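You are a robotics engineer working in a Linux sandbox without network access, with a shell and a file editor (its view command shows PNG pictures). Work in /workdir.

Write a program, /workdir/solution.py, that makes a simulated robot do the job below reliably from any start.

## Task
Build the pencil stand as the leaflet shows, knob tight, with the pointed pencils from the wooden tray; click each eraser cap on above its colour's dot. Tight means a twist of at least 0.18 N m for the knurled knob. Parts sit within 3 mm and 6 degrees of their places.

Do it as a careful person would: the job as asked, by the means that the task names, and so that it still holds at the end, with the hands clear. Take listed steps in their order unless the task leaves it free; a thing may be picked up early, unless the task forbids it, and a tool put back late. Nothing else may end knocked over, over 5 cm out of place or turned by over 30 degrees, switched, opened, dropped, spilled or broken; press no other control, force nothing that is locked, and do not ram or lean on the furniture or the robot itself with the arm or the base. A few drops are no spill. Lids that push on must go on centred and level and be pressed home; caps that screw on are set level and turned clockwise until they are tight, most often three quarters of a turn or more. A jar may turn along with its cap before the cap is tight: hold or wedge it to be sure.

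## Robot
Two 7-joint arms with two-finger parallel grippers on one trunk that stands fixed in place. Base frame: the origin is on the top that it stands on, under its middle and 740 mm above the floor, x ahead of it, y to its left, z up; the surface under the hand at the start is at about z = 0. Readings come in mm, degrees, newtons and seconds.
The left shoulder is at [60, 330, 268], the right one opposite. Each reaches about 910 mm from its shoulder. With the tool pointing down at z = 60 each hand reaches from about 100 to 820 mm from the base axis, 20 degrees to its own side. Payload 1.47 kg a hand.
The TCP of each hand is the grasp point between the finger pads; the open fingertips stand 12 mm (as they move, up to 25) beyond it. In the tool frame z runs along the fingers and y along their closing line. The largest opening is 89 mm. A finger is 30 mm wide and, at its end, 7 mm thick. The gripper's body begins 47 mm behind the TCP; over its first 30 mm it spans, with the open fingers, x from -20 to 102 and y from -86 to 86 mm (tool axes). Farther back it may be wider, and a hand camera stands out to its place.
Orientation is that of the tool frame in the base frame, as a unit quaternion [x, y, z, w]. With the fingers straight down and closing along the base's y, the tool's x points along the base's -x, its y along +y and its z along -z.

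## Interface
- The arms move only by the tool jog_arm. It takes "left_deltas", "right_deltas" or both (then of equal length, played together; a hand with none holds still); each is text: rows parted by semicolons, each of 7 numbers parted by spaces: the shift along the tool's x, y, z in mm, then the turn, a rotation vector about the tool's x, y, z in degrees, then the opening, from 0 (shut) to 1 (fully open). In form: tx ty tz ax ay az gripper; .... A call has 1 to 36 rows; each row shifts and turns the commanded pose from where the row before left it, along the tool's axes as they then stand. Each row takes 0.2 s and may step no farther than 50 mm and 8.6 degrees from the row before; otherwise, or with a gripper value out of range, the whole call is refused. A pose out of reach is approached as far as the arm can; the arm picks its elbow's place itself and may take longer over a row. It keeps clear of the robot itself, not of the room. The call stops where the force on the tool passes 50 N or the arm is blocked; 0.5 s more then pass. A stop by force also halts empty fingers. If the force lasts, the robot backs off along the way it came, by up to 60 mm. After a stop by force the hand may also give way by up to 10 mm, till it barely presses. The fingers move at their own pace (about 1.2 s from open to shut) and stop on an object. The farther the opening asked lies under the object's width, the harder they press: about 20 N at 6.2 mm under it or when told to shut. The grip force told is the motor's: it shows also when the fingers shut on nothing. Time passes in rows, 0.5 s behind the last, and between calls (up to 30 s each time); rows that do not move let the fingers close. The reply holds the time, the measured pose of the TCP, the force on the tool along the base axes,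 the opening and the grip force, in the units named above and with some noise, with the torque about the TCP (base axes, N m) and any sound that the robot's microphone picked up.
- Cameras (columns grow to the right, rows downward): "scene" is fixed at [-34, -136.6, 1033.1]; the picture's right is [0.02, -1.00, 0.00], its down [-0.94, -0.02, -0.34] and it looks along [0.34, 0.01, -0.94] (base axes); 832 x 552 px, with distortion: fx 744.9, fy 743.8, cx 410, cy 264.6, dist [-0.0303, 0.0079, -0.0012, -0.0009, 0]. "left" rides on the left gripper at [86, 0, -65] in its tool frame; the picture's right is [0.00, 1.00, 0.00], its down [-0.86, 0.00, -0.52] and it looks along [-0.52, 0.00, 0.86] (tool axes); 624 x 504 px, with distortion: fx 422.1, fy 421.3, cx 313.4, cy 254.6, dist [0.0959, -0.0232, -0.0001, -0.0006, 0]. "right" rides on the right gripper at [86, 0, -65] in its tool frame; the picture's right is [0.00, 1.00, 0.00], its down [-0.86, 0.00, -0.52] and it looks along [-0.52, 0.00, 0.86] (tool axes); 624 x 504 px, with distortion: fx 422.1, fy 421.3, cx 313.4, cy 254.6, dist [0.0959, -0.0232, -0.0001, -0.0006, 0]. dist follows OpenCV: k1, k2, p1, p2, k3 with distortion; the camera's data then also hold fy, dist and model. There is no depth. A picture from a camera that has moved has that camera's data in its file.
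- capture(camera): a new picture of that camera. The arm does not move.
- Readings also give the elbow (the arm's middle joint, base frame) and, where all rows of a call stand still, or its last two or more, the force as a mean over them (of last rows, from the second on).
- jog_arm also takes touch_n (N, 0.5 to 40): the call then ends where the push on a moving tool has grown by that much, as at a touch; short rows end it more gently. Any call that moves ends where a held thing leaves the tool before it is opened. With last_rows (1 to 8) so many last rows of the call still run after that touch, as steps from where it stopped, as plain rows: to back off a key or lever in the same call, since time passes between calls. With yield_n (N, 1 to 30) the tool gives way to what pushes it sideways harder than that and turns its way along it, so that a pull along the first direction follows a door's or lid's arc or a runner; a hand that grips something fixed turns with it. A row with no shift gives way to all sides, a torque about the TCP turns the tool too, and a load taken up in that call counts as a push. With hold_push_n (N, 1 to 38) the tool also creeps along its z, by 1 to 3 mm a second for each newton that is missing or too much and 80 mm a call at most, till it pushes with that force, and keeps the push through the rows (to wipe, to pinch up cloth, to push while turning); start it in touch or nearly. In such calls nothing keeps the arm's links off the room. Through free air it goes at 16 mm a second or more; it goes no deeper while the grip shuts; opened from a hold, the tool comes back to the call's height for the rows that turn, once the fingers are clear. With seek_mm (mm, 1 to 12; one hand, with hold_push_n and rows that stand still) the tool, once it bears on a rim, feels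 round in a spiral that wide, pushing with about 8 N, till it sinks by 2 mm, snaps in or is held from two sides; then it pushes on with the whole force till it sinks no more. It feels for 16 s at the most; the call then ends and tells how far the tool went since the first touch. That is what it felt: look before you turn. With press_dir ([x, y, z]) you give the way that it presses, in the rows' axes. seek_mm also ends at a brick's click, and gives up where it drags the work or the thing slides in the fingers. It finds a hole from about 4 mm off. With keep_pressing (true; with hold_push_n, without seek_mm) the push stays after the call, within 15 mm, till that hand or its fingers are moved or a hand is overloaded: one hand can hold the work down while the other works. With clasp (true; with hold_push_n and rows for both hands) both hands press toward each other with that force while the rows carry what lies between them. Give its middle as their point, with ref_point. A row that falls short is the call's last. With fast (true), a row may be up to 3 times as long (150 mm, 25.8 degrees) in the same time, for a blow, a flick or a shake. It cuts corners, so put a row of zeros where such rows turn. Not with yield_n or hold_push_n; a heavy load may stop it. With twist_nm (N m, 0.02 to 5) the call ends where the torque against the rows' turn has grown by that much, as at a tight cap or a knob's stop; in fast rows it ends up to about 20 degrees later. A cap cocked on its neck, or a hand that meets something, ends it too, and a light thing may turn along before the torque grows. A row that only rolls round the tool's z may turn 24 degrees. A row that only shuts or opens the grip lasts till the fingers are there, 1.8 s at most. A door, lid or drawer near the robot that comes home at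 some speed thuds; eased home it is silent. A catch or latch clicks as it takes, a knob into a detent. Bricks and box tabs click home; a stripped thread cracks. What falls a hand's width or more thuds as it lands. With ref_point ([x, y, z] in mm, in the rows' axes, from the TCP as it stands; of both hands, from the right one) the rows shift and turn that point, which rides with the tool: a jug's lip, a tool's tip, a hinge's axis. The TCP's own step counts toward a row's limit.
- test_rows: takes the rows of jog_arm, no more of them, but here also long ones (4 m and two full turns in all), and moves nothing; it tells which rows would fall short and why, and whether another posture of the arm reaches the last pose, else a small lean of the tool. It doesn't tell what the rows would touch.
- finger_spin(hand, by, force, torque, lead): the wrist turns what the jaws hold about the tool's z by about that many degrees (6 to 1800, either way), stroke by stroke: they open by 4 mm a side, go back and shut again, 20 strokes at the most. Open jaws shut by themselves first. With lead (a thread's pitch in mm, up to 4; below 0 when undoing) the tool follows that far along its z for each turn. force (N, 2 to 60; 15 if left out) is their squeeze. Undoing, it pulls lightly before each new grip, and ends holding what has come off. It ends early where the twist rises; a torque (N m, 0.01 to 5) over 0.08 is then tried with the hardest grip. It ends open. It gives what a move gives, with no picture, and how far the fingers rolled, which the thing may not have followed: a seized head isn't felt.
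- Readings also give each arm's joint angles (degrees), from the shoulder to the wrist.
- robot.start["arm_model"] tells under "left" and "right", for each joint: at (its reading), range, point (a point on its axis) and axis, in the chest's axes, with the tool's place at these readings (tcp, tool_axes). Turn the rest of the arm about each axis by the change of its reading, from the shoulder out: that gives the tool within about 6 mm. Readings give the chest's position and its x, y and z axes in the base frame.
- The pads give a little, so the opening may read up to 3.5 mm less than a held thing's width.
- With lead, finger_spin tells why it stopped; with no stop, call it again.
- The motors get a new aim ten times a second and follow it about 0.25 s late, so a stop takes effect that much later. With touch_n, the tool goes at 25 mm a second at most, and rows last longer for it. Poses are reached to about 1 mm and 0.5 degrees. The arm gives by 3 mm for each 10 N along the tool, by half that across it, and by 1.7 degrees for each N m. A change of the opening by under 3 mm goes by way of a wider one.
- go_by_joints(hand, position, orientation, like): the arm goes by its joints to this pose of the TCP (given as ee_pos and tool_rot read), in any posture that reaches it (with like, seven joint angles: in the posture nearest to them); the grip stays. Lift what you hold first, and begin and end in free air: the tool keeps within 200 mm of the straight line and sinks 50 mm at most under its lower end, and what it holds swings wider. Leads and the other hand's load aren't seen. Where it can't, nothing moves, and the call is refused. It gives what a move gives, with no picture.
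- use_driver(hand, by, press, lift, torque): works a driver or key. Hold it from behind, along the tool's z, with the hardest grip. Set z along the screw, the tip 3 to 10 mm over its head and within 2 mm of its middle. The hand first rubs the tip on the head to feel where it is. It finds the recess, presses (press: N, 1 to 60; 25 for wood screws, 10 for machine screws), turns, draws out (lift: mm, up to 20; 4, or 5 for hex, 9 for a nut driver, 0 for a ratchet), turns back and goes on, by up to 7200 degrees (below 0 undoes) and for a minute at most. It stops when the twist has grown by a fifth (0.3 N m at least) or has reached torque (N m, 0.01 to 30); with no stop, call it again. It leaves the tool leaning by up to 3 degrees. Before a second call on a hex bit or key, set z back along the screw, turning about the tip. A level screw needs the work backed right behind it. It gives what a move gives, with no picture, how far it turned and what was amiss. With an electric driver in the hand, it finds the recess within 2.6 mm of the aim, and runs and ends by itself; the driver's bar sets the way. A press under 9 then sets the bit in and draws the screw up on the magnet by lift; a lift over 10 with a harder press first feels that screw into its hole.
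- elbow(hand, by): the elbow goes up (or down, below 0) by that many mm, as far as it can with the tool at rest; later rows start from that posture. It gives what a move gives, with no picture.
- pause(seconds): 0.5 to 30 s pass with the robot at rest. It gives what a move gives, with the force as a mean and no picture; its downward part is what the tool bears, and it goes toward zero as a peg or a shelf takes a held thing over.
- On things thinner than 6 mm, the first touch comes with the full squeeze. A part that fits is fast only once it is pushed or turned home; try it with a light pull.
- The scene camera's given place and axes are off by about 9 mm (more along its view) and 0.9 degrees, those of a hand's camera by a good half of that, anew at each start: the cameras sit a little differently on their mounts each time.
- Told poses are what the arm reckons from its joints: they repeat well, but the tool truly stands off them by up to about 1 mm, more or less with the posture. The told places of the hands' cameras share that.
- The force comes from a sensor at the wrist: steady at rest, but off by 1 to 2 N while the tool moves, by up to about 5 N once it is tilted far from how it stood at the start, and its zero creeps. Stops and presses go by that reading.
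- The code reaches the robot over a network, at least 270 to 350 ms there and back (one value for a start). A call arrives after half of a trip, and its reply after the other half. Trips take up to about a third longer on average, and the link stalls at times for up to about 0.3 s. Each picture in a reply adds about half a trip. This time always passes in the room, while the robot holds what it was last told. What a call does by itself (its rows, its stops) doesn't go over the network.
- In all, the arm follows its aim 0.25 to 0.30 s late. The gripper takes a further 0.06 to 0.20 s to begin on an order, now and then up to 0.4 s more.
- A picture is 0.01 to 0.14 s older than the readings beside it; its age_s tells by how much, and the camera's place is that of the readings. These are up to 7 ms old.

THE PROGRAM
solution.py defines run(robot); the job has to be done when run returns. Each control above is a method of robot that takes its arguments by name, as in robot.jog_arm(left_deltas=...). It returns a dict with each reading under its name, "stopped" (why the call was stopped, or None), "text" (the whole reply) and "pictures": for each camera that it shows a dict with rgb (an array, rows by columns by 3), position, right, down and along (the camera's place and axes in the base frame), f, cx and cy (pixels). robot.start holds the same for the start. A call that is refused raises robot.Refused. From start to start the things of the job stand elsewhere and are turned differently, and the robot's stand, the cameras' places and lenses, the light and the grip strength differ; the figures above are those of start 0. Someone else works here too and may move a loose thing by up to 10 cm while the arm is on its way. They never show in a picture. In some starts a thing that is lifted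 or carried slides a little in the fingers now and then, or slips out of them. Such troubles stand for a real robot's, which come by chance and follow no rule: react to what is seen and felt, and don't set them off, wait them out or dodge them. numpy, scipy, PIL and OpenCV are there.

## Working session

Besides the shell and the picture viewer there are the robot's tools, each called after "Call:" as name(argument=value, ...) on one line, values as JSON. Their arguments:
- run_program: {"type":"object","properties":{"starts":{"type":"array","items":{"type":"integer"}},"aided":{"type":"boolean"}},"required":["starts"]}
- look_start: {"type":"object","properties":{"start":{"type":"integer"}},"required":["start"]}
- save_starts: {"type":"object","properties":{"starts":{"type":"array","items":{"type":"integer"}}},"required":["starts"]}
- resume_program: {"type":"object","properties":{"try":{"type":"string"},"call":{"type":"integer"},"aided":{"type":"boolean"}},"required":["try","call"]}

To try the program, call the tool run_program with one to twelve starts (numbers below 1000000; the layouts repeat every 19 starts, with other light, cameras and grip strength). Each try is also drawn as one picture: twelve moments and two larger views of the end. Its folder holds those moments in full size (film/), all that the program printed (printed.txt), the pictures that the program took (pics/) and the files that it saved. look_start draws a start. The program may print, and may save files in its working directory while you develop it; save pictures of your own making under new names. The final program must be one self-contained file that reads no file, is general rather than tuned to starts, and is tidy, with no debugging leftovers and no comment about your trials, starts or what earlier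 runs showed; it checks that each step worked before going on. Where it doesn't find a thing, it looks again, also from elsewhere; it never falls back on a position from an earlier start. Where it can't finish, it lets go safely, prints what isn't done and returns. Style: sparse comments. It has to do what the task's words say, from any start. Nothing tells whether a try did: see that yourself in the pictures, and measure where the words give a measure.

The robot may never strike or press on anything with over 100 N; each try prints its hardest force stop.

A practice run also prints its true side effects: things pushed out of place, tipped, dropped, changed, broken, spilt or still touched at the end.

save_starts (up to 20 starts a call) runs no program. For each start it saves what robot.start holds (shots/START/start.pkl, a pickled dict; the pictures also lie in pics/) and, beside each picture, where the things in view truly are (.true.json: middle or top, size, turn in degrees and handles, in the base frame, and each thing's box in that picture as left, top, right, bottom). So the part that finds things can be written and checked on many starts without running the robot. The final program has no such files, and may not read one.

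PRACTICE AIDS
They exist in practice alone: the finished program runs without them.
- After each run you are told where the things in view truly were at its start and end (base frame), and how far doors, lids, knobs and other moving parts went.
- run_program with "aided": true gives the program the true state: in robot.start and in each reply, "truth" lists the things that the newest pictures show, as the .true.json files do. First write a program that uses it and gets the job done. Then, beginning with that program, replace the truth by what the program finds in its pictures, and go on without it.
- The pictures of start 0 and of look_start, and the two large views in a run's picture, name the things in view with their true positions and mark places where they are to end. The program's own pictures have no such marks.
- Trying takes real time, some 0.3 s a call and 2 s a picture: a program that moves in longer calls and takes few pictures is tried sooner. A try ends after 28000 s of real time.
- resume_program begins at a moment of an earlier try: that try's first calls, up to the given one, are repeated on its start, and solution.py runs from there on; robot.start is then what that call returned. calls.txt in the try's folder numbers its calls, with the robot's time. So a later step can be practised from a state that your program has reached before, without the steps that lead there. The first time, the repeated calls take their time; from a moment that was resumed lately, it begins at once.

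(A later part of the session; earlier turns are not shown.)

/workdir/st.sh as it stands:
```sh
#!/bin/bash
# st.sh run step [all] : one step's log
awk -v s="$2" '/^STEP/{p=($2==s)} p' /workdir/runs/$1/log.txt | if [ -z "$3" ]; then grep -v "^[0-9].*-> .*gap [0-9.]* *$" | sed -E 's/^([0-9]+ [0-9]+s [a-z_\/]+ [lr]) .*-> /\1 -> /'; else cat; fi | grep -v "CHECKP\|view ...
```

Call:
run_program(starts=[40,57,58,60,61,62,64,65,66,69,70,71])

```text
start 40: the program ran to its end; ended at 1508 s after 706 calls; force stops 0; side effects: none; picture: runs/027_start40/film.png
truly, at the start (base frame, mm): socket disc middle [285.0, 270.0, 14.0], turned -90.0 degrees; brass spacer middle [454.0, -17.0, 13.0], turned -111.0 degrees; guide disc middle [324.0, 418.0, 13.0], turned -166.0 degrees; top collar middle [594.0, 411.0, 10.0], turned -92.0 degrees; pointed pencil middle [267.0, -32.0, 35.0], turned 169.0 degrees; pointed pencil middle [263.0, -64.0, 35.0], turned -11.0 degrees; pointed pencil middle [250.0, -127.0, 35.0], turned 169.0 degrees; pointed pencil middle [242.0, -158.0, 35.0], turned 169.0 degrees; pointed pencil middle [232.0, -221.0, 34.0], turned -11.0 degrees; pointed pencil middle [222.0, -251.0, 35.0], turned 169.0 degrees; knurled knob middle [397.0, -21.0, 13.0], turned 92.0 degrees; small sign middle [141.0, 110.0, 20.0], turned 171.0 degrees; eraser cap middle [422.0, 168.0, 13.0], turned 79.0 degrees; eraser cap middle [507.0, 397.0, 13.0], turned -58.0 degrees; eraser cap middle [481.0, 167.0, 13.0], turned -174.0 degrees; eraser cap middle [377.0, 279.0, 13.0], turned 106.0 degrees
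truly, at the end (base frame, mm): socket disc middle [320.0, 106.0, 28.0], turned -30.0 degrees; guide disc middle [320.0, 105.0, 81.0], turned 150.0 degrees; top collar middle [320.0, 106.0, 104.0], turned -154.0 degrees; pointed pencil middle [320.0, 62.0, 113.0], turned 120.0 degrees; pointed pencil middle [283.0, 82.0, 113.0], turned 61.0 degrees; pointed pencil middle [282.0, 128.0, 113.0], turned 106.0 degrees; pointed pencil middle [357.0, 84.0, 113.0], turned 134.0 degrees; pointed pencil middle [357.0, 128.0, 113.0], turned 165.0 degrees; pointed pencil middle [318.0, 149.0, 113.0], turned -121.0 degrees; knurled knob middle [320.0, 105.0, 126.0], turned 76.0 degrees; small sign middle [320.0, 105.0, 150.0], turned -90.0 degrees; eraser cap middle [319.0, 63.0, 210.0], turned 91.0 degrees; eraser cap middle [356.0, 85.0, 210.0], turned -87.0 degrees; eraser cap middle [355.0, 129.0, 210.0], turned -91.0 degrees; eraser cap middle [317.0, 149.0, 210.0], turned -89.0 degrees; eraser cap middle [282.0, 130.0, 210.0], turned 120.0 degrees
undone []

start 57: the program ran to its end; ended at 1251 s after 607 calls; force stops 0; side effects: none; picture: runs/027_start57/film.png
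truly, at the start (base frame, mm): socket disc middle [285.0, 70.0, 14.0], turned -90.0 degrees; brass spacer middle [513.0, 287.0, 13.0], turned 114.0 degrees; guide disc middle [285.0, 210.0, 13.0], turned -90.0 degrees; top collar middle [482.0, -28.0, 10.0], turned -11.0 degrees; pointed pencil middle [325.0, -241.0, 35.0], turned 168.0 degrees; pointed pencil middle [320.0, -272.0, 35.0], turned -12.0 degrees; pointed pencil middle [306.0, -335.0, 35.0], turned 168.0 degrees; pointed pencil middle [298.0, -366.0, 35.0], turned 168.0 degrees; pointed pencil middle [286.0, -429.0, 34.0], turned -12.0 degrees; pointed pencil middle [275.0, -459.0, 35.0], turned 168.0 degrees; knurled knob middle [394.0, 180.0, 13.0], turned 48.0 degrees; small sign middle [119.0, 205.0, 20.0], turned -41.0 degrees; eraser cap middle [528.0, 176.0, 13.0], turned 4.0 degrees; eraser cap middle [479.0, 80.0, 23.0], turned 52.0 degrees; eraser cap middle [388.0, 272.0, 13.0], turned 38.0 degrees; eraser cap middle [365.0, 24.0, 13.0], turned 30.0 degrees
truly, at the end (base frame, mm): socket disc middle [320.0, -95.0, 28.0], turned -90.0 degrees; guide disc middle [320.0, -95.0, 81.0], turned -90.0 degrees; top collar middle [320.0, -95.0, 104.0], turned -26.0 degrees; pointed pencil middle [283.0, -117.0, 113.0], turned -31.0 degrees; pointed pencil middle [320.0, -52.0, 113.0], turned -75.0 degrees; pointed pencil middle [359.0, -74.0, 113.0], turned 165.0 degrees; pointed pencil middle [320.0, -140.0, 113.0], turned 119.0 degrees; pointed pencil middle [360.0, -118.0, 113.0], turned 150.0 degrees; pointed pencil middle [283.0, -72.0, 113.0], turned -61.0 degrees; knurled knob middle [320.0, -95.0, 126.0], turned 7.0 degrees; small sign middle [320.0, -95.0, 150.0], turned 90.0 degrees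; eraser cap middle [320.0, -142.0, 210.0], turned -90.0 degrees; eraser cap middle [362.0, -118.0, 210.0], turned 91.0 degrees; eraser cap middle [360.0, -75.0, 210.0], turned -90.0 degrees; eraser cap middle [321.0, -53.0, 210.0], turned 90.0 degrees; eraser cap middle [283.0, -71.0, 210.0], turned 91.0 degrees
undone []

start 58: the program ran to its end; ended at 1198 s after 580 calls; force stops 0; side effects: none; picture: runs/027_start58/film.png
truly, at the start (base frame, mm): brass spacer middle [268.0, -38.0, 13.0], turned 79.0 degrees; guide disc middle [39.0, -147.0, 13.0], turned 23.0 degrees; top collar middle [429.0, -320.0, 10.0], turned 108.0 degrees; pointed pencil middle [289.0, -534.0, 35.0], turned 160.0 degrees; pointed pencil middle [280.0, -565.0, 35.0], turned -20.0 degrees; pointed pencil middle [258.0, -625.0, 35.0], turned 160.0 degrees; pointed pencil middle [246.0, -655.0, 35.0], turned 160.0 degrees; pointed pencil middle [227.0, -716.0, 34.0], turned -20.0 degrees; pointed pencil middle [212.0, -745.0, 35.0], turned 160.0 degrees; knurled knob middle [364.0, 62.0, 13.0], turned 65.0 degrees; small sign middle [320.0, -44.0, 20.0], turned 57.0 degrees; eraser cap middle [543.0, -145.0, 13.0], turned -70.0 degrees; eraser cap middle [552.0, -90.0, 13.0], turned 89.0 degrees; eraser cap middle [384.0, -242.0, 13.0], turned 93.0 degrees; eraser cap middle [483.0, 64.0, 13.0], turned 98.0 degrees; eraser cap middle [294.0, 36.0, 13.0], turned -131.0 degrees
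truly, at the end (base frame, mm): socket disc middle [270.0, -345.0, 28.0], turned -150.0 degrees; guide disc middle [270.0, -345.0, 81.0], turned -30.0 degrees; top collar middle [270.0, -345.0, 104.0], turned 108.0 degrees; pointed pencil middle [233.0, -323.0, 113.0], turned -75.0 degrees; pointed pencil middle [270.0, -390.0, 113.0], turned 75.0 degrees; pointed pencil middle [309.0, -322.0, 113.0], turned -91.0 degrees; pointed pencil middle [271.0, -301.0, 113.0], turned -75.0 degrees; pointed pencil middle [309.0, -369.0, 113.0], turned 165.0 degrees; pointed pencil middle [233.0, -368.0, 113.0], turned -120.0 degrees; knurled knob middle [270.0, -345.0, 126.0], turned -1.0 degrees; small sign middle [270.0, -345.0, 150.0], turned -90.0 degrees; eraser cap middle [271.0, -392.0, 210.0], turned 94.0 degrees; eraser cap middle [309.0, -371.0, 210.0], turned 92.0 degrees; eraser cap middle [310.0, -322.0, 210.0], turned 91.0 degrees; eraser cap middle [273.0, -301.0, 210.0], turned 90.0 degrees; eraser cap middle [235.0, -323.0, 210.0], turned 90.0 degrees
undone []

start 60: the program ran to its end; ended at 1246 s after 610 calls; force stops 0; side effects: none; picture: runs/027_start60/film.png
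truly, at the start (base frame, mm): socket disc middle [292.0, 375.0, 14.0], turned 177.0 degrees; brass spacer middle [284.0, 282.0, 13.0], turned 16.0 degrees; top collar middle [507.0, 497.0, 10.0], turned 122.0 degrees; pointed pencil middle [346.0, -29.0, 35.0], turned 164.0 degrees; pointed pencil middle [340.0, -60.0, 35.0], turned -16.0 degrees; pointed pencil middle [321.0, -121.0, 35.0], turned 164.0 degrees; pointed pencil middle [311.0, -152.0, 35.0], turned 164.0 degrees; pointed pencil middle [295.0, -214.0, 34.0], turned -16.0 degrees; pointed pencil middle [283.0, -243.0, 35.0], turned 164.0 degrees; knurled knob middle [583.0, 420.0, 13.0], turned 160.0 degrees; small sign middle [247.0, 520.0, 20.0], turned 103.0 degrees; eraser cap middle [315.0, 511.0, 13.0], turned 56.0 degrees; eraser cap middle [456.0, 325.0, 13.0], turned 49.0 degrees; eraser cap middle [384.0, 395.0, 13.0], turned -109.0 degrees; eraser cap middle [527.0, 453.0, 13.0], turned -83.0 degrees; eraser cap middle [81.0, 193.0, 13.0], turned 35.0 degrees
truly, at the end (base frame, mm): socket disc middle [270.0, 155.0, 28.0], turned 150.0 degrees; guide disc middle [270.0, 155.0, 81.0], turned -30.0 degrees; top collar middle [270.0, 155.0, 104.0], turned 107.0 degrees; pointed pencil middle [231.0, 177.0, 113.0], turned 134.0 degrees; pointed pencil middle [309.0, 135.0, 113.0], turned 180.0 degrees; pointed pencil middle [306.0, 178.0, 113.0], turned 164.0 degrees; pointed pencil middle [233.0, 134.0, 113.0], turned 120.0 degrees; pointed pencil middle [271.0, 199.0, 113.0], turned 164.0 degrees; pointed pencil middle [271.0, 110.0, 113.0], turned 119.0 degrees; knurled knob middle [270.0, 155.0, 126.0], turned 7.0 degrees; small sign middle [270.0, 155.0, 150.0], turned -90.0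 degrees; eraser cap middle [272.0, 110.0, 210.0], turned 90.0 degrees; eraser cap middle [312.0, 137.0, 210.0], turned -91.0 degrees; eraser cap middle [304.0, 178.0, 210.0], turned -91.0 degrees; eraser cap middle [273.0, 198.0, 210.0], turned -89.0 degrees; eraser cap middle [230.0, 178.0, 210.0], turned 92.0 degrees
undone []

start 61: the program ran to its end; ended at 1270 s after 612 calls; force stops 0; side effects: none; picture: runs/027_start61/film.png
truly, at the start (base frame, mm): socket disc middle [288.0, 55.0, 14.0], turned -90.0 degrees; brass spacer middle [175.0, 2.0, 13.0], turned 110.0 degrees; guide disc middle [116.0, 179.0, 13.0], turned 75.0 degrees; top collar middle [474.0, -92.0, 10.0], turned -86.0 degrees; pointed pencil middle [334.0, -254.0, 35.0], turned 176.0 degrees; pointed pencil middle [334.0, -286.0, 35.0], turned -4.0 degrees; pointed pencil middle [329.0, -350.0, 35.0], turned 176.0 degrees; pointed pencil middle [325.0, -382.0, 35.0], turned 176.0 degrees; pointed pencil middle [323.0, -446.0, 34.0], turned -4.0 degrees; pointed pencil middle [317.0, -477.0, 35.0], turned 176.0 degrees; knurled knob middle [569.0, 233.0, 13.0], turned -69.0 degrees; small sign middle [319.0, 308.0, 20.0], turned -177.0 degrees; eraser cap middle [433.0, -54.0, 13.0], turned -128.0 degrees; eraser cap middle [410.0, 194.0, 13.0], turned 162.0 degrees; eraser cap middle [176.0, -101.0, 13.0], turned -120.0 degrees; eraser cap middle [117.0, 83.0, 13.0], turned -180.0 degrees
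truly, at the end (base frame, mm): socket disc middle [320.0, -95.0, 28.0], turned -90.0 degrees; guide disc middle [320.0, -95.0, 81.0], turned 90.0 degrees; top collar middle [321.0, -95.0, 104.0], turned -80.0 degrees; pointed pencil middle [360.0, -73.0, 113.0], turned 166.0 degrees; pointed pencil middle [321.0, -50.0, 113.0], turned -76.0 degrees; pointed pencil middle [357.0, -116.0, 113.0], turned 151.0 degrees; pointed pencil middle [284.0, -116.0, 113.0], turned -30.0 degrees; pointed pencil middle [282.0, -72.0, 113.0], turned -60.0 degrees; pointed pencil middle [322.0, -139.0, 113.0], turned 121.0 degrees; knurled knob middle [320.0, -95.0, 126.0], turned -136.0 degrees; small sign middle [320.0, -95.0, 150.0], turned -90.0 degrees; eraser cap middle [324.0, -139.0, 210.0], turned -88.0 degrees; eraser cap middle [355.0, -114.0, 210.0], turned 88.0 degrees; eraser cap middle [361.0, -74.0, 210.0], turned -89.0 degrees; eraser cap middle [323.0, -48.0, 210.0], turned -64.0 degrees; eraser cap middle [282.0, -71.0, 210.0], turned 92.0 degrees
undone []

start 62: the program ran to its end; ended at 1422 s after 674 calls; force stops 0; side effects: none; picture: runs/027_start62/film.png
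truly, at the start (base frame, mm): socket disc middle [147.0, 143.0, 14.0], turned 82.0 degrees; brass spacer middle [265.0, 115.0, 13.0], turned -177.0 degrees; guide disc middle [182.0, 369.0, 13.0], turned 179.0 degrees; top collar middle [568.0, 385.0, 10.0], turned 119.0 degrees; pointed pencil middle [213.0, -168.0, 35.0], turned -150.0 degrees; pointed pencil middle [231.0, -195.0, 35.0], turned 30.0 degrees; pointed pencil middle [262.0, -251.0, 35.0], turned -150.0 degrees; pointed pencil middle [277.0, -279.0, 35.0], turned -150.0 degrees; pointed pencil middle [311.0, -333.0, 34.0], turned 30.0 degrees; pointed pencil middle [323.0, -363.0, 35.0], turned -150.0 degrees; knurled knob middle [421.0, 165.0, 13.0], turned -10.0 degrees; small sign middle [287.0, 315.0, 20.0], turned 146.0 degrees; eraser cap middle [461.0, -130.0, 13.0], turned -139.0 degrees; eraser cap middle [543.0, 262.0, 13.0], turned 47.0 degrees; eraser cap middle [517.0, -146.0, 13.0], turned 23.0 degrees; eraser cap middle [505.0, 3.0, 13.0], turned -134.0 degrees
truly, at the end (base frame, mm): socket disc middle [320.0, 5.0, 28.0], turned 90.0 degrees; guide disc middle [320.0, 5.0, 81.0], turned 90.0 degrees; top collar middle [320.0, 5.0, 104.0], turned 74.0 degrees; pointed pencil middle [359.0, 26.0, 113.0], turned 179.0 degrees; pointed pencil middle [283.0, 27.0, 113.0], turned 88.0 degrees; pointed pencil middle [318.0, 49.0, 113.0], turned -1.0 degrees; pointed pencil middle [320.0, -41.0, 113.0], turned 89.0 degrees; pointed pencil middle [357.0, -16.0, 113.0], turned 164.0 degrees; pointed pencil middle [282.0, -16.0, 113.0], turned 13.0 degrees; knurled knob middle [320.0, 5.0, 126.0], turned -77.0 degrees; small sign middle [320.0, 5.0, 150.0], turned 90.0 degrees; eraser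 cap middle [321.0, -43.0, 210.0], turned -90.0 degrees; eraser cap middle [356.0, -14.0, 210.0], turned 89.0 degrees; eraser cap middle [360.0, 24.0, 210.0], turned 90.0 degrees; eraser cap middle [315.0, 49.0, 210.0], turned -90.0 degrees; eraser cap middle [286.0, 27.0, 210.0], turned 91.0 degrees
undone []

start 64: the program ran to its end; ended at 1368 s after 661 calls; force stops 0; side effects: none; picture: runs/027_start64/film.png
truly, at the start (base frame, mm): socket disc middle [123.0, -194.0, 14.0], turned 87.0 degrees; brass spacer middle [408.0, -491.0, 13.0], turned -102.0 degrees; guide disc middle [286.0, 0.0, 13.0], turned 6.0 degrees; top collar middle [202.0, -344.0, 10.0], turned 104.0 degrees; pointed pencil middle [177.0, -449.0, 35.0], turned -166.0 degrees; pointed pencil middle [187.0, -479.0, 35.0], turned 14.0 degrees; pointed pencil middle [202.0, -542.0, 35.0], turned -166.0 degrees; pointed pencil middle [208.0, -573.0, 35.0], turned -166.0 degrees; pointed pencil middle [226.0, -635.0, 34.0], turned 14.0 degrees; pointed pencil middle [229.0, -667.0, 35.0], turned -166.0 degrees; knurled knob middle [396.0, 52.0, 13.0], turned 33.0 degrees; small sign middle [473.0, 146.0, 20.0], turned 148.0 degrees; eraser cap middle [504.0, -408.0, 13.0], turned -84.0 degrees; eraser cap middle [332.0, -186.0, 13.0], turned -162.0 degrees; eraser cap middle [261.0, -144.0, 13.0], turned 177.0 degrees; eraser cap middle [143.0, -25.0, 13.0], turned 94.0 degrees
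truly, at the end (base frame, mm): socket disc middle [320.0, -295.0, 28.0], turned 31.0 degrees; guide disc middle [320.0, -295.0, 81.0], turned -30.0 degrees; top collar middle [321.0, -295.0, 104.0], turned -108.0 degrees; pointed pencil middle [359.0, -274.0, 113.0], turned 121.0 degrees; pointed pencil middle [359.0, -319.0, 113.0], turned 106.0 degrees; pointed pencil middle [321.0, -250.0, 113.0], turned -76.0 degrees; pointed pencil middle [320.0, -341.0, 113.0], turned 90.0 degrees; pointed pencil middle [283.0, -274.0, 113.0], turned 135.0 degrees; pointed pencil middle [281.0, -319.0, 113.0], turned -150.0 degrees; knurled knob middle [320.0, -295.0, 126.0], turned -36.0 degrees; small sign middle [320.0, -295.0, 150.0], turned -90.0 degrees; eraser cap middle [320.0, -343.0, 210.0], turned -91.0 degrees; eraser cap middle [359.0, -321.0, 210.0], turned 93.0 degrees; eraser cap middle [359.0, -276.0, 210.0], turned 90.0 degrees; eraser cap middle [322.0, -249.0, 210.0], turned 90.0 degrees; eraser cap middle [285.0, -275.0, 210.0], turned -89.0 degrees
undone []

start 65: the program ran to its end; ended at 1276 s after 617 calls; force stops 0; side effects: none; picture: runs/027_start65/film.png
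truly, at the start (base frame, mm): socket disc middle [295.0, 56.0, 14.0], turned -88.0 degrees; brass spacer middle [180.0, -89.0, 13.0], turned 112.0 degrees; guide disc middle [292.0, 259.0, 13.0], turned -96.0 degrees; top collar middle [628.0, 189.0, 10.0], turned -173.0 degrees; pointed pencil middle [272.0, -250.0, 35.0], turned 171.0 degrees; pointed pencil middle [270.0, -282.0, 35.0], turned -9.0 degrees; pointed pencil middle [260.0, -345.0, 35.0], turned 171.0 degrees; pointed pencil middle [254.0, -376.0, 35.0], turned 171.0 degrees; pointed pencil middle [246.0, -440.0, 34.0], turned -9.0 degrees; pointed pencil middle [238.0, -471.0, 35.0], turned 171.0 degrees; knurled knob middle [486.0, -133.0, 13.0], turned -154.0 degrees; small sign middle [132.0, 189.0, 20.0], turned 68.0 degrees; eraser cap middle [546.0, 181.0, 13.0], turned 109.0 degrees; eraser cap middle [413.0, 139.0, 13.0], turned -155.0 degrees; eraser cap middle [436.0, -10.0, 13.0], turned 24.0 degrees; eraser cap middle [173.0, -3.0, 13.0], turned -33.0 degrees
truly, at the end (base frame, mm): socket disc middle [320.0, -95.0, 28.0], turned -90.0 degrees; guide disc middle [320.0, -95.0, 81.0], turned -150.0 degrees; top collar middle [320.0, -96.0, 104.0], turned 37.0 degrees; pointed pencil middle [281.0, -118.0, 113.0], turned -30.0 degrees; pointed pencil middle [322.0, -139.0, 113.0], turned 119.0 degrees; pointed pencil middle [283.0, -72.0, 113.0], turned -60.0 degrees; pointed pencil middle [360.0, -118.0, 113.0], turned 149.0 degrees; pointed pencil middle [320.0, -50.0, 113.0], turned -76.0 degrees; pointed pencil middle [359.0, -72.0, 113.0], turned 165.0 degrees; knurled knob middle [320.0, -95.0, 126.0], turned 163.0 degrees; small sign middle [320.0, -95.0, 150.0], turned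 90.0 degrees; eraser cap middle [325.0, -139.0, 210.0], turned 91.0 degrees; eraser cap middle [362.0, -118.0, 210.0], turned 90.0 degrees; eraser cap middle [361.0, -71.0, 210.0], turned -90.0 degrees; eraser cap middle [320.0, -48.0, 210.0], turned 90.0 degrees; eraser cap middle [284.0, -70.0, 210.0], turned 90.0 degrees
undone []

start 66: the program ran to its end; ended at 1313 s after 643 calls; force stops 0; side effects: none; picture: runs/027_start66/film.png
truly, at the start (base frame, mm): socket disc middle [292.0, 362.0, 14.0], turned -93.0 degrees; brass spacer middle [450.0, 249.0, 13.0], turned 111.0 degrees; guide disc middle [79.0, 503.0, 13.0], turned 34.0 degrees; top collar middle [442.0, 170.0, 10.0], turned -15.0 degrees; pointed pencil middle [289.0, 28.0, 35.0], turned 169.0 degrees; pointed pencil middle [285.0, -4.0, 35.0], turned -11.0 degrees; pointed pencil middle [272.0, -67.0, 35.0], turned 169.0 degrees; pointed pencil middle [265.0, -98.0, 35.0], turned 169.0 degrees; pointed pencil middle [255.0, -161.0, 34.0], turned -11.0 degrees; pointed pencil middle [245.0, -192.0, 35.0], turned 169.0 degrees; knurled knob middle [313.0, 469.0, 13.0], turned 46.0 degrees; small sign middle [566.0, 449.0, 20.0], turned 154.0 degrees; eraser cap middle [361.0, 514.0, 13.0], turned 126.0 degrees; eraser cap middle [415.0, 404.0, 13.0], turned 168.0 degrees; eraser cap middle [560.0, 504.0, 13.0], turned 103.0 degrees; eraser cap middle [454.0, 600.0, 13.0], turned 10.0 degrees
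truly, at the end (base frame, mm): socket disc middle [320.0, 205.0, 28.0], turned -90.0 degrees; brass spacer middle [320.0, 205.0, 55.0], turned 96.0 degrees; guide disc middle [320.0, 205.0, 81.0], turned -90.0 degrees; top collar middle [320.0, 204.0, 104.0], turned -15.0 degrees; pointed pencil middle [281.0, 226.0, 113.0], turned 59.0 degrees; pointed pencil middle [359.0, 182.0, 113.0], turned 149.0 degrees; pointed pencil middle [357.0, 227.0, 113.0], turned 165.0 degrees; pointed pencil middle [280.0, 182.0, 113.0], turned 149.0 degrees; pointed pencil middle [320.0, 248.0, 113.0], turned 149.0 degrees; pointed pencil middle [319.0, 162.0, 113.0], turned 119.0 degrees; knurled knob middle [320.0, 205.0, 126.0], turned -45.0 degrees; small sign middle [320.0, 205.0, 150.0], turned 90.0 degrees; eraser cap middle [318.0, 164.0, 210.0], turned 89.0 degrees; eraser cap middle [361.0, 181.0, 210.0], turned 90.0 degrees; eraser cap middle [355.0, 229.0, 210.0], turned 90.0 degrees; eraser cap middle [321.0, 247.0, 210.0], turned -90.0 degrees
undone []

start 69: the program ran to its end; ended at 1269 s after 610 calls; force stops 0; side effects: none; picture: runs/027_start69/film.png
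truly, at the start (base frame, mm): socket disc middle [219.0, 372.0, 14.0], turned 177.0 degrees; brass spacer middle [652.0, 489.0, 13.0], turned 152.0 degrees; guide disc middle [285.0, 510.0, 13.0], turned -90.0 degrees; top collar middle [441.0, 232.0, 10.0], turned 16.0 degrees; pointed pencil middle [289.0, 34.0, 35.0], turned 153.0 degrees; pointed pencil middle [276.0, 5.0, 35.0], turned -27.0 degrees; pointed pencil middle [247.0, -52.0, 35.0], turned 153.0 degrees; pointed pencil middle [231.0, -80.0, 35.0], turned 153.0 degrees; pointed pencil middle [204.0, -138.0, 34.0], turned -27.0 degrees; knurled knob middle [483.0, 163.0, 13.0], turned 124.0 degrees; small sign middle [116.0, 509.0, 20.0], turned -152.0 degrees; eraser cap middle [422.0, 418.0, 13.0], turned -118.0 degrees; eraser cap middle [509.0, 590.0, 13.0], turned -162.0 degrees; eraser cap middle [348.0, 328.0, 13.0], turned -164.0 degrees; eraser cap middle [168.0, 481.0, 13.0], turned 37.0 degrees; eraser cap middle [384.0, 504.0, 13.0], turned -56.0 degrees
truly, at the end (base frame, mm): socket disc middle [320.0, 205.0, 28.0], turned 150.0 degrees; guide disc middle [320.0, 205.0, 81.0], turned -150.0 degrees; top collar middle [321.0, 205.0, 104.0], turned 2.0 degrees; pointed pencil middle [319.0, 162.0, 113.0], turned 135.0 degrees; pointed pencil middle [359.0, 182.0, 113.0], turned 149.0 degrees; pointed pencil middle [283.0, 182.0, 113.0], turned 116.0 degrees; pointed pencil middle [282.0, 226.0, 113.0], turned 120.0 degrees; pointed pencil middle [356.0, 226.0, 113.0], turned 153.0 degrees; pointed pencil middle [319.0, 248.0, 113.0], turned 150.0 degrees; knurled knob middle [320.0, 205.0, 126.0], turned 95.0 degrees; small sign middle [320.0, 205.0, 150.0], turned 90.0 degrees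; eraser cap middle [318.0, 164.0, 210.0], turned -89.0 degrees; eraser cap middle [361.0, 181.0, 210.0], turned 92.0 degrees; eraser cap middle [354.0, 225.0, 210.0], turned 92.0 degrees; eraser cap middle [318.0, 246.0, 210.0], turned -88.0 degrees; eraser cap middle [282.0, 225.0, 210.0], turned -90.0 degrees
undone []

start 70: the program ran to its end; ended at 1373 s after 666 calls; force stops 0; side effects: none; picture: runs/027_start70/film.png
truly, at the start (base frame, mm): socket disc middle [203.0, 314.0, 14.0], turned -97.0 degrees; brass spacer middle [407.0, 118.0, 13.0], turned 125.0 degrees; guide disc middle [227.0, 495.0, 13.0], turned -98.0 degrees; top collar middle [345.0, 410.0, 10.0], turned 90.0 degrees; pointed pencil middle [213.0, 0.0, 35.0], turned -175.0 degrees; pointed pencil middle [217.0, -32.0, 35.0], turned 5.0 degrees; pointed pencil middle [222.0, -95.0, 35.0], turned -175.0 degrees; pointed pencil middle [223.0, -127.0, 35.0], turned -175.0 degrees; pointed pencil middle [231.0, -191.0, 34.0], turned 5.0 degrees; pointed pencil middle [229.0, -223.0, 35.0], turned -175.0 degrees; knurled knob middle [346.0, 17.0, 13.0], turned -89.0 degrees; small sign middle [340.0, 343.0, 20.0], turned 157.0 degrees; eraser cap middle [379.0, 494.0, 13.0], turned 50.0 degrees; eraser cap middle [317.0, 454.0, 13.0], turned -131.0 degrees; eraser cap middle [565.0, 428.0, 13.0], turned 126.0 degrees; eraser cap middle [403.0, 536.0, 13.0], turned 65.0 degrees
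truly, at the end (base frame, mm): socket disc middle [270.0, 155.0, 28.0], turned -30.0 degrees; guide disc middle [270.0, 155.0, 81.0], turned 150.0 degrees; top collar middle [270.0, 155.0, 104.0], turned 89.0 degrees; pointed pencil middle [269.0, 197.0, 113.0], turned 165.0 degrees; pointed pencil middle [232.0, 179.0, 113.0], turned 119.0 degrees; pointed pencil middle [307.0, 177.0, 113.0], turned 150.0 degrees; pointed pencil middle [310.0, 133.0, 113.0], turned 135.0 degrees; pointed pencil middle [232.0, 135.0, 113.0], turned 136.0 degrees; pointed pencil middle [269.0, 110.0, 113.0], turned 120.0 degrees; knurled knob middle [270.0, 155.0, 126.0], turned -100.0 degrees; small sign middle [270.0, 155.0, 150.0], turned 90.0 degrees; eraser cap middle [270.0, 108.0, 210.0], turned 91.0 degrees; eraser cap middle [312.0, 134.0, 210.0], turned -89.0 degrees; eraser cap middle [305.0, 178.0, 210.0], turned 90.0 degrees; eraser cap middle [268.0, 195.0, 210.0], turned -163.0 degrees; eraser cap middle [231.0, 181.0, 210.0], turned -65.0 degrees
undone []

start 71: the program ran to its end; ended at 1169 s after 582 calls; force stops 0; side effects: none; picture: runs/027_start71/film.png
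truly, at the start (base frame, mm): socket disc middle [330.0, 459.0, 14.0], turned -97.0 degrees; brass spacer middle [388.0, 575.0, 13.0], turned -91.0 degrees; guide disc middle [282.0, 607.0, 13.0], turned -87.0 degrees; top collar middle [444.0, 368.0, 10.0], turned 40.0 degrees; pointed pencil middle [202.0, 142.0, 35.0], turned -176.0 degrees; pointed pencil middle [206.0, 111.0, 35.0], turned 4.0 degrees; pointed pencil middle [210.0, 47.0, 35.0], turned -176.0 degrees; pointed pencil middle [211.0, 15.0, 35.0], turned -176.0 degrees; pointed pencil middle [217.0, -49.0, 34.0], turned 4.0 degrees; pointed pencil middle [215.0, -81.0, 35.0], turned -176.0 degrees; knurled knob middle [466.0, 742.0, 13.0], turned -110.0 degrees; small sign middle [588.0, 611.0, 20.0], turned 24.0 degrees; eraser cap middle [164.0, 503.0, 13.0], turned -49.0 degrees; eraser cap middle [428.0, 500.0, 13.0], turned -99.0 degrees; eraser cap middle [388.0, 631.0, 13.0], turned 19.0 degrees; eraser cap middle [534.0, 486.0, 13.0], turned -159.0 degrees
truly, at the end (base frame, mm): socket disc middle [320.0, 305.0, 28.0], turned -90.0 degrees; guide disc middle [320.0, 305.0, 81.0], turned -150.0 degrees; top collar middle [320.0, 304.0, 104.0], turned 9.0 degrees; pointed pencil middle [319.0, 262.0, 113.0], turned 74.0 degrees; pointed pencil middle [282.0, 284.0, 113.0], turned 75.0 degrees; pointed pencil middle [360.0, 281.0, 113.0], turned 91.0 degrees; pointed pencil middle [281.0, 326.0, 113.0], turned 89.0 degrees; pointed pencil middle [359.0, 325.0, 113.0], turned 180.0 degrees; pointed pencil middle [321.0, 349.0, 113.0], turned -179.0 degrees; knurled knob middle [320.0, 305.0, 126.0], turned -177.0 degrees; small sign middle [320.0, 305.0, 150.0], turned -90.0 degrees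; eraser cap middle [318.0, 263.0, 210.0], turned -89.0 degrees; eraser cap middle [362.0, 280.0, 210.0], turned -90.0 degrees; eraser cap middle [360.0, 324.0, 210.0], turned -89.0 degrees; eraser cap middle [322.0, 350.0, 210.0], turned 92.0 degrees; eraser cap middle [280.0, 325.0, 210.0], turned 91.0 degrees
undone []
```

```bash
cd /workdir && python3 sm.py '027*'; python3 - <<'E'
import cv2,glob,numpy as np
fs=sorted(glob.glob('/workdir/runs/027_start*/film.png'))
im=cv2.imread(fs[0]); print(im.shape)
import os; print([f for f in sorted(os.listdir(os.path.dirname(fs[0])+'/film'))])
E
```

```text
027_start40 ['1508'] [4: inspectx2 surveyx1] [9: PUT_DOWN surveyx1 grippedx2 sunkx5 topx2] [11: sunkx7] [13: sunkx5] [14: topx2] [15: topx2] [16: topx2] [17: relay PUT_DOWN topx2 inspectx2 grippedx2] [18: topx2] [19: topx2 inspectx2] => FINISHED real 1320 cpu 98 
027_start57 ['1251'] [8: topx2] [10: surveyx1] [14: topx2] [15: topx2 inspectx2] [16: topx2] [17: topx2] [18: topx2] [19: topx2] => FINISHED real 1133 cpu 106 
027_start58 ['1198'] [14: topx2 inspectx2] [15: topx2] [16: topx2] [17: topx2] [18: topx2] [19: topx2] => FINISHED real 1047 cpu 89 
027_start60 ['1246'] [2: inspectx3 grippedx2] [8: sunkx3] [14: topx2] [15: topx2] [16: topx2] [17: topx2] [18: topx2] [19: topx2] => FINISHED real 1052 cpu 86 
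027_start61 ['1270'] [1: loweredx2] [2: loweredx3] [4: inspectx2] [14: topx2] [15: topx2 checkx2] [16: topx2] [17: topx2] [18: topx2] [19: topx2] => FINISHED real 1097 cpu 96 
027_start62 ['1422'] [1: PUT_DOWN inspectx2 grippedx2] [3: PUT_DOWN inspectx2 grippedx2] [8: sunkx3] [9: sunkx3] [11: sunkx3] [13: surveyx1] [14: topx2] [15: topx2] [16: topx2] [17: topx2] [18: topx2] [19: topx2] => FINISHED real 1217 cpu 89 
027_start64 ['1368'] [1: loweredx6] [4: REFUSED meet short meet short REFUSED REFUSED meet short REFUSED meet short PUT_DOWN REFUSED meet short REFUSED meet short PUT_DOWN REFUSED meet short REFUSED meet short PUT_DOWN REFUSED REFUSED meet short grippedx2] [9: sunkx3] [14: topx2] [15: topx2] [16: topx2] [17: topx2] [18: topx2] [19: topx2] => FINISHED real 1187 cpu 76 
027_start65 ['1276'] [8: topx2] [12: sunkx4] [14: topx2] [15: topx2] [16: topx2] [17: topx2] [18: topx2] [19: topx2] => FINISHED real 1090 cpu 78 
027_start66 ['1313'] [3: DROPPED inspectx2 grippedx2 surveyx1] [8: sunkx4] [10: sunkx3] [13: sunkx3] [14: topx2] [15: topx2] [16: topx2] [17: topx2] [18: PUT_DOWN topx2 inspectx2 grippedx2] [19: topx2] => FINISHED real 1144 cpu 86 
027_start69 ['1268'] [3: inspectx4 grippedx2 surveyx1] [8: sunkx5] [9: sunkx3] [14: topx2] [15: topx2] [16: topx2] [17: topx2] [18: topx2] [19: topx2] => FINISHED real 1107 cpu 80 
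027_start70 ['1373'] [6: loweredx3] [8: sunkx4] [10: sunkx3] [11: sunkx3] [13: sunkx7] [14: topx2] [15: topx2] [16: topx2] [17: thud DROPPED relay PUT_DOWN topx4 inspectx3 grippedx3 surveyx1] [18: topx2] [19: topx3 inspectx2] => FINISHED real 1190 cpu 81 
027_start71 ['1169'] [3: loweredx3] [13: sunkx3] [14: topx2] [15: topx2] [16: topx2] [17: topx2] [18: topx2] [19: topx2] => FINISHED real 1075 cpu 83 
(1000, 1280, 3)
['00_0s.png', '01_35s.png', '02_73s.png', '03_156s.png', '04_216s.png', '05_300s.png', '06_509s.png', '07_703s.png', '08_914s.png', '09_1135s.png', '10_1327s.png', '11_1508s.png']
```

View /workdir/runs/027_start40/film.png

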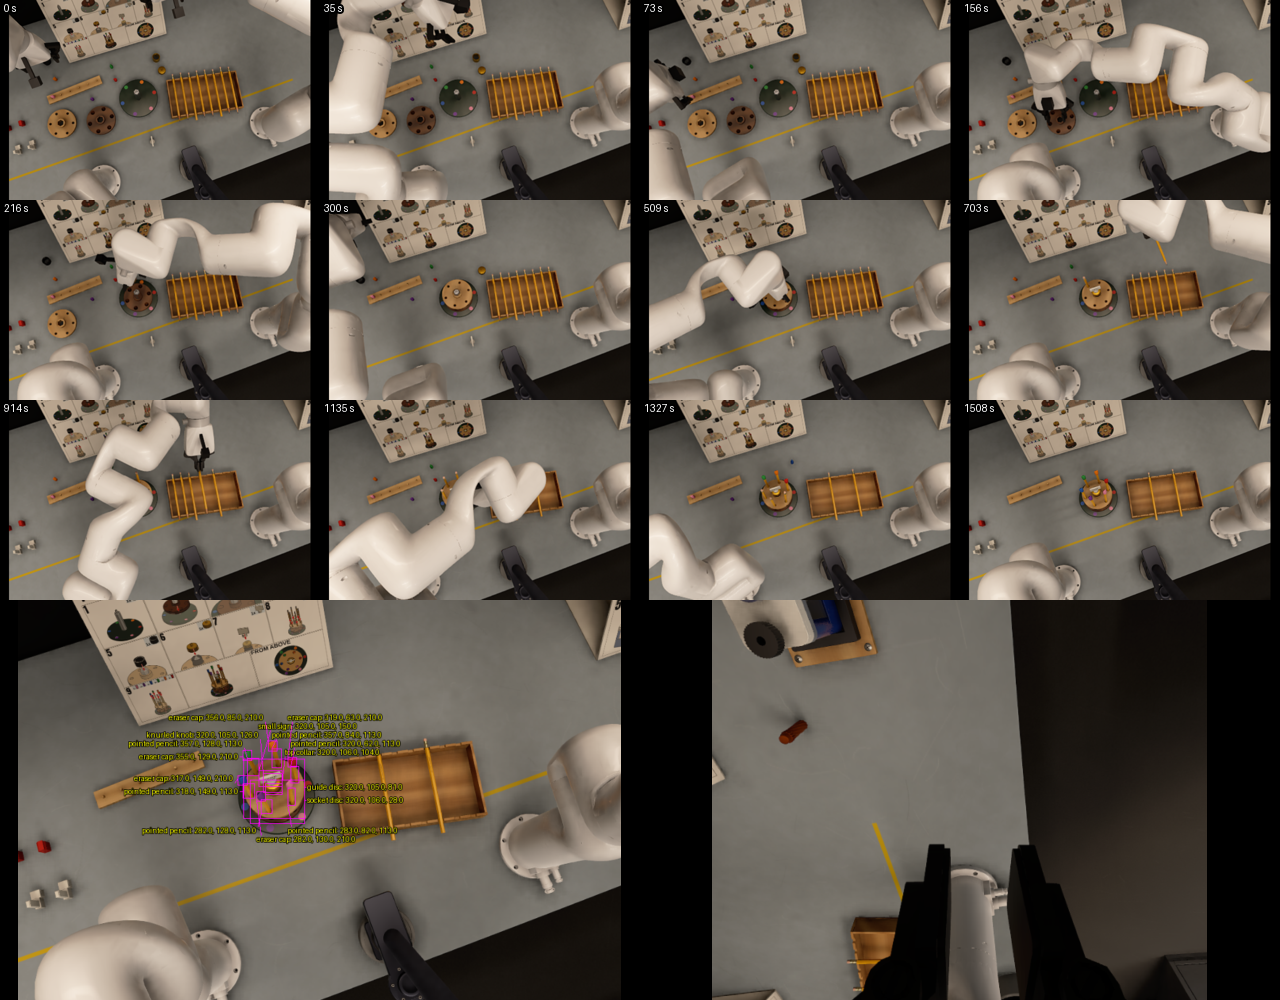

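```bash
cd /workdir && cat > ends.py <<'E'
import cv2,glob,numpy as np,sys,os,json
ims=[]
for d in sorted(glob.glob('/workdir/runs/'+sys.argv[1]),key=lambda d:int(d.split('start')[-1])):
    ps=sorted(glob.glob(d+'/pics/*.png'),key=lambda f:int(os.path.basename(f).split('_')[0]))
    a=cv2.imread(ps[-1]); a=cv2.resize((255*(a/255.)**0.8).astype(np.uint8),(468,378),interpolation=cv2.INTER_AREA)
    cv2.putText(a,d.split('_')[-1],(3,16),0,0.6,(0,255,255),2); ims.append(a)
while len(ims)%4: ims.append(ims[0]*0)
cv2.imwrite('/workdir/tmp/a.png',np.vstack([np.hstack(ims[k:k+4]) for k in range(0,len(ims),4)]))
E
python3 ends.py '027*'; W=230 ./st.sh 027_start64 4 all | head -60
```

```text
STEP 4 top collar real 451 cpu 47
163 346s inspect/set_fingers l {2x[0 0 0 0 0 0 1]} -> [319.5, -294.6, 170.7] F [-0.3, -0.1, -0.5] Tz 0.0 gap 88.8 
164 350s go/swing l [237.4, -281.6, 148.7] [71, 31, 0, 90, 10, 52, 126] -> [237.5, -281.3, 148.4] F [-0.7, 0.0, 0.0] Tz 0.03 gap 88.8 
 # sight top collar 1 0.87 (([202.1 , -344.16, 0. ]), 0.0)
 # refined top collar [202.29 -343.87 9.4 ] 0.0 0.0 0.71
 # plan ('left', 'Seat', 16.3)
167 354s approach/set_fingers l {2x[0 0 0 0 0 0 0.51]} -> [237.4, -281.4, 148.5] F [-0.5, 0.1, -0.3] Tz 0.02 gap 45.1 
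168 357s go/swing l [266.0, -308.0, 190.6] [67, 35, 0, 77, 20, 60, 42] -> [266.5, -307.8, 190.6] F [-1.1, 0.0, -0.4] Tz 0.02 gap 45.1 
REFUSED go_by_joints left {'position': [204.7, -343.2, 89.4], 'like': [71.7, 54.7, 0.0, 59.1, 21.5, 68.8, -101.6]} it found no way there; nothing moved
169 359s swing/slide l {2x[-1.16 1.46 6.01 0.18 -0.56 7.35 0.51]} -> [260.6, -313.3, 179.4] F [-0.5, 0.1, 0.2] Tz 0.03 gap 45.1 
170 360s swing/slide l {2x[-0.77 1.74 5.71 0.12 -0.55 7.35 0.51]} -> [255.5, -317.3, 170.6] F [-1.0, 0.2, -0.1] Tz 0.02 gap 45.1 
171 362s swing/slide l {2x[-0.36 1.82 5.77 -0.02 -0.56 7.35 0.51]} -> [248.6, -321.5, 160.9] F [-0.6, 0.3, -0.3] Tz 0.04 gap 45.1 
172 363s swing/slide l {2x[0.04 1.8 5.83 -0.15 -0.54 7.36 0.51]} -> [243.3, -326.0, 151.1] F [-0.7, -0.1, -0.1] Tz 0.01 gap 45.1 
173 365s swing/slide l {2x[0.42 1.71 5.89 -0.28 -0.48 7.36 0.51]} -> [236.8, -330.0, 141.6] F [-0.6, 0.1, -0.1] Tz 0.04 gap 45.1 
174 366s swing/slide l {2x[0.75 1.54 5.95 -0.39 -0.4 7.36 0.51]} -> [231.5, -332.9, 131.4] F [-0.4, 0.0, -0.2] Tz 0.02 gap 45.1 
175 367s swing/slide l {2x[1.03 1.31 6 -0.48 -0.3 7.36 0.51]} -> [225.0, -336.0, 120.3] F [-1.0, 0.6, -0.2] Tz 0.04 gap 45.1 
176 369s swing/slide l {2x[1.25 1.04 6.05 -0.53 -0.17 7.36 0.51]} -> [218.3, -338.8, 111.1] F [-0.6, 0.2, -0.3] Tz 0.03 gap 45.1 
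177 370s swing/slide l {2x[1.41 0.74 6.1 -0.56 -0.04 7.36 0.51]} -> [213.0, -341.2, 102.2] F [-0.5, -0.2, -0.1] Tz 0.0 gap 45.1 | left hand out of reach, approached as far as the arm can: row 2 (row 2: the arm would meet the other
178 371s swing/slide l {2x[1.49 0.43 6.15 -0.55 0.1 7.36 0.51]} -> [213.0, -340.8, 101.8] F [-0.5, 0.1, -0.2] Tz 0.02 gap 45.1 | left hand out of reach, approached as far as the arm can: row 1 (row 1: the arm would meet the other 
REFUSED go_by_joints left {'position': [204.7, -343.2, 89.4], 'like': [71.7, 54.7, 0.0, 59.1, 21.5, 68.8, -101.6]} it found no way there; nothing moved
179 373s swing/slide l {2x[-1.02 1.62 7.3 -0.88 -0.04 4.24 0.51]} -> [207.5, -338.2, 87.7] F [-0.3, 0.2, -0.2] Tz 0.02 gap 45.1 
180 374s swing/slide l {2x[2.74 -1.36 -0.05 0.2 0.13 4.71 0.51]} -> [205.4, -341.8, 88.9] F [-0.4, -0.1, -0.5] Tz 0.01 gap 45.1 
 # sight top collar 2 0.86 (([201.99, -343.31, 0. ]), 0.0)
 # refined top collar [202.29 -343.6 9.73] 0.0 0.0 0.72
183 378s grip/slide l {2x[-5.79 0.13 15.81 0 0 0 0.51]} -> [205.2, -341.1, 56.1] F [-0.7, 0.2, 0.3] Tz 0.02 gap 45.1 
184 380s grip/slide l {9x[-0.91 -0 2.51 0 0 0 0.51], touch_n: 5} -> [205.2, -340.5, 31.5] F [0.0, -0.1, -0.1] Tz 0.0 gap 45.1 
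185 382s grip/set_fingers l {2x[0 0 0 0 0 0 0]} -> [205.2, -340.5, 31.7] F [-0.3, -0.2, 0.0] Tz 0.01 gap 30.8 
 # gripped 30.8 30.6 [0.49 2.45 -0.01]
186 384s take/slide l {3x[6.61 0 -18.17 0 0 0 0]} -> [205.2, -341.6, 89.1] F [-0.2, -0.1, -0.4] Tz 0.0 gap 30.8 
 # in hand [0.63 -0.13 -0.45] shift 0.53 support 0.58 30.8
REFUSED go_by_joints left {'position': [354.4, -320.7, 246.0], 'like': [62.4, 34.8, 8.3, 72.7, -17.3, 54.1, -18.3]} it found no way there; nothing moved
189 388s swing/slide l {3x[-7.02 -2.16 -9.87 1.47 -2.09 -5.07 0]} -> [208.6, -341.2, 90.0] F [-0.5, -0.1, -0.5] Tz 0.0 gap 30.8 | left hand out of reach, approached as far as the arm can: row 1 (row 1: the arm would meet the other
REFUSED go_by_joints left {'position': [301.1, -307.1, 214.5], 'like': [67.7, 29.1, 2.5, 85.6, -4.0, 47.2, 0.7]} it found no way there; nothing moved
190 390s swing/slide l {2x[-2.39 -0.99 -8.41 1.59 -2.05 -6.91 0]} -> [208.6, -341.2, 89.9] F [-0.5, 0.1, -0.2] Tz 0.01 gap 30.8 | left hand out of reach, approached as far as the arm can: row 1 (row 1: the arm would meet the other
 # PUT DOWN [320. -19.36 10. ] 0.0
REFUSED go_by_joints left {'position': [266.7, -308.6, 135.5], 'like': [50.1, 51.8, 28.0, 62.0, -2.1, 71.7, -91.5]} it found no way there; nothing moved
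191 392s swing/slide l {4x[-11.62 3.2 -16.19 0.01 0.01 0.01 0]} -> [208.6, -341.1, 89.9] F [-0.5, -0.1, -0.3] Tz 0.01 gap 30.8 | left hand out of reach, approached as far as the arm can: row 1 (row 1: the arm would meet the other 
REFUSED go_by_joints left {'position': [293.1, -148.0, 178.5], 'like': [56.0, 20.8, 11.0, 97.3, -7.8, 70.6, 49.1]} it found no way there; nothing moved
192 393s swing/slide l {2x[-2.9 5.72 -5.82 -0.21 -1.39 -6.57 0]} -> [208.6, -341.1, 89.9] F [-0.3, 0.0, -0.3] Tz 0.01 gap 30.8 | left hand out of reach, approached as far as the arm can: row 1 (row 1: the arm would meet the other 
 # PUT DOWN [295. 30.64 10. ] 0.0
REFUSED go_by_joints left {'position': [290.6, -134.8, 169.5], 'like': [44.6, 28.0, 19.9, 89.2, -1.0, 81.7, -15.0]} it found no way there; nothing moved
193 395s swing/slide l {3x[-7.11 8.85 -8.56 -0.81 -0.94 -5.26 0]} -> [208.6, -341.1, 89.9] F [-0.5, 0.0, -0.3] Tz 0.0 gap 30.8 | left hand out of reach, approached as far as the arm can: row 1 (row 1: the arm would meet the other 
REFUSED go_by_joints left {'position': [269.3, -197.3, 163.8], 'like': [56.6, 31.4, 15.7, 84.2, -8.3, 76.1, 9.0]} it found no way there; nothing moved
194 397s swing/slide l {2x[-3.33 6.96 -6.41 -0.51 -1.6 -6.57 0]} -> [208.6, -341.1, 89.9] F [-0.5, 0.1, -0.4] Tz 0.02 gap 30.8 | left hand out of reach, approached as far as the arm can: row 1 (row 1: the arm would meet the other 
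 # PUT DOWN [270. -19.36 10. ] 0.0
REFUSED go_by_joints left {'position': [265.9, -307.9, 189.8], 'like': [66.9, 35.3, 0.1, 77.4, 19.7, 60.3, 42.2]} it found no way there; nothing moved
195 400s swing/slide l {2x[0.34 0.87 -4.03 0.31 -0.3 -7.64 0]} -> [210.2, -338.8, 97.9] F [-0.8, -0.1, -0.8] Tz 0.01 gap 30.8 
196 402s swing/slide l {2x[-0.94 0.71 -4.62 0.43 -0.16 -7.75 0]} -> [213.8, -336.3, 106.1] F [-0.8, 0.4, -0.3] Tz 0.02 gap 30.8 
197 403s swing/slide l {2x[-1.4 0.04 -5.22 0.49 0.05 -7.83 0]} -> [217.6, -332.8, 115.7] F [-0.6, 0.0, -0.4] Tz 0.0 gap 30.8 
198 404s swing/slide l {2x[-1.51 -0.77 -5.82 0.46 0.27 -7.9 0]} -> [224.0, -329.6, 124.8] F [-0.7, 0.1, -0.3] Tz 0.01 gap 30.8 
199 406s swing/slide l {2x[-1.25 -1.57 -6.41 0.35 0.48 -7.98 0]} -> [230.6, -325.9, 136.8] F [-0.6, 0.1, -0.1] Tz 0.0 gap 30.8 
200 407s swing/slide l {3x[-0.44 -1.48 -4.67 0.11 0.43 -5.36 0]} -> [238.6, -321.7, 149.2] F [-0.4, 0.5, -0.1] Tz 0.02 gap 30.8 
201 409s swing/slide l {3x[0.13 -1.73 -5.05 -0.06 0.49 -5.4 0]} -> [246.7, -317.8, 161.4] F [-0.7, 0.6, -0.1] Tz 0.03 gap 30.8 
202 410s swing/slide l {3x[0.79 -1.74 -5.41 -0.25 0.49 -5.44 0]} -> [255.9, -313.5, 175.1] F [-1.0, 0.1, -0.1] Tz 0.03 gap 30.8 
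203 412s swing/slide l {3x[1.43 -1.5 -5.76 -0.44 0.41 -5.48 0]} -> [265.3, -307.9, 190.5] F [-0.9, 0.3, -0.6] Tz 0.03 gap 30.8 
REFUSED go_by_joints left {'position': [186.5, -184.5, 61.2], 'like': [45.7, 36.3, 40.4, 104.0, -38.5, 61.7, 103.8]} it found no way there; nothing moved
204 414s swing/slide l {4x[-16.08 -5.59 15.53 2.88 1.11 -0.2 0]} -> [210.2, -288.8, 145.4] F [-0.7, 0.1, -0.4] Tz 0.01 gap 30.8 | left hand out of reach, approached as far as the arm can: row 4 (row 4: the arm would meet the other
205 416s go/swing l [341.5, -200.3, 226.8] [35, 35, 48, 81, -41, 82, 84] -> [341.3, -200.0, 227.0] F [0.0, -0.2, -0.8] Tz 0.01 gap 30.8 
206 418s go/swing l [396.6, -110.7, 270.9] [46, 6, 14, 108, -28, 57, 114] -> [396.3, -110.6, 270.8] F [0.0, 0.4, -0.8] Tz -0.02 gap 30.8 
207 420s go/swing l [267.4, -21.9, 89.9] [68, 7, 0, 134, -24, 50, 130] -> [266.8, -21.5, 89.4] F [-0.1, -0.2, -0.9] Tz 0.0 gap 30.8 
```

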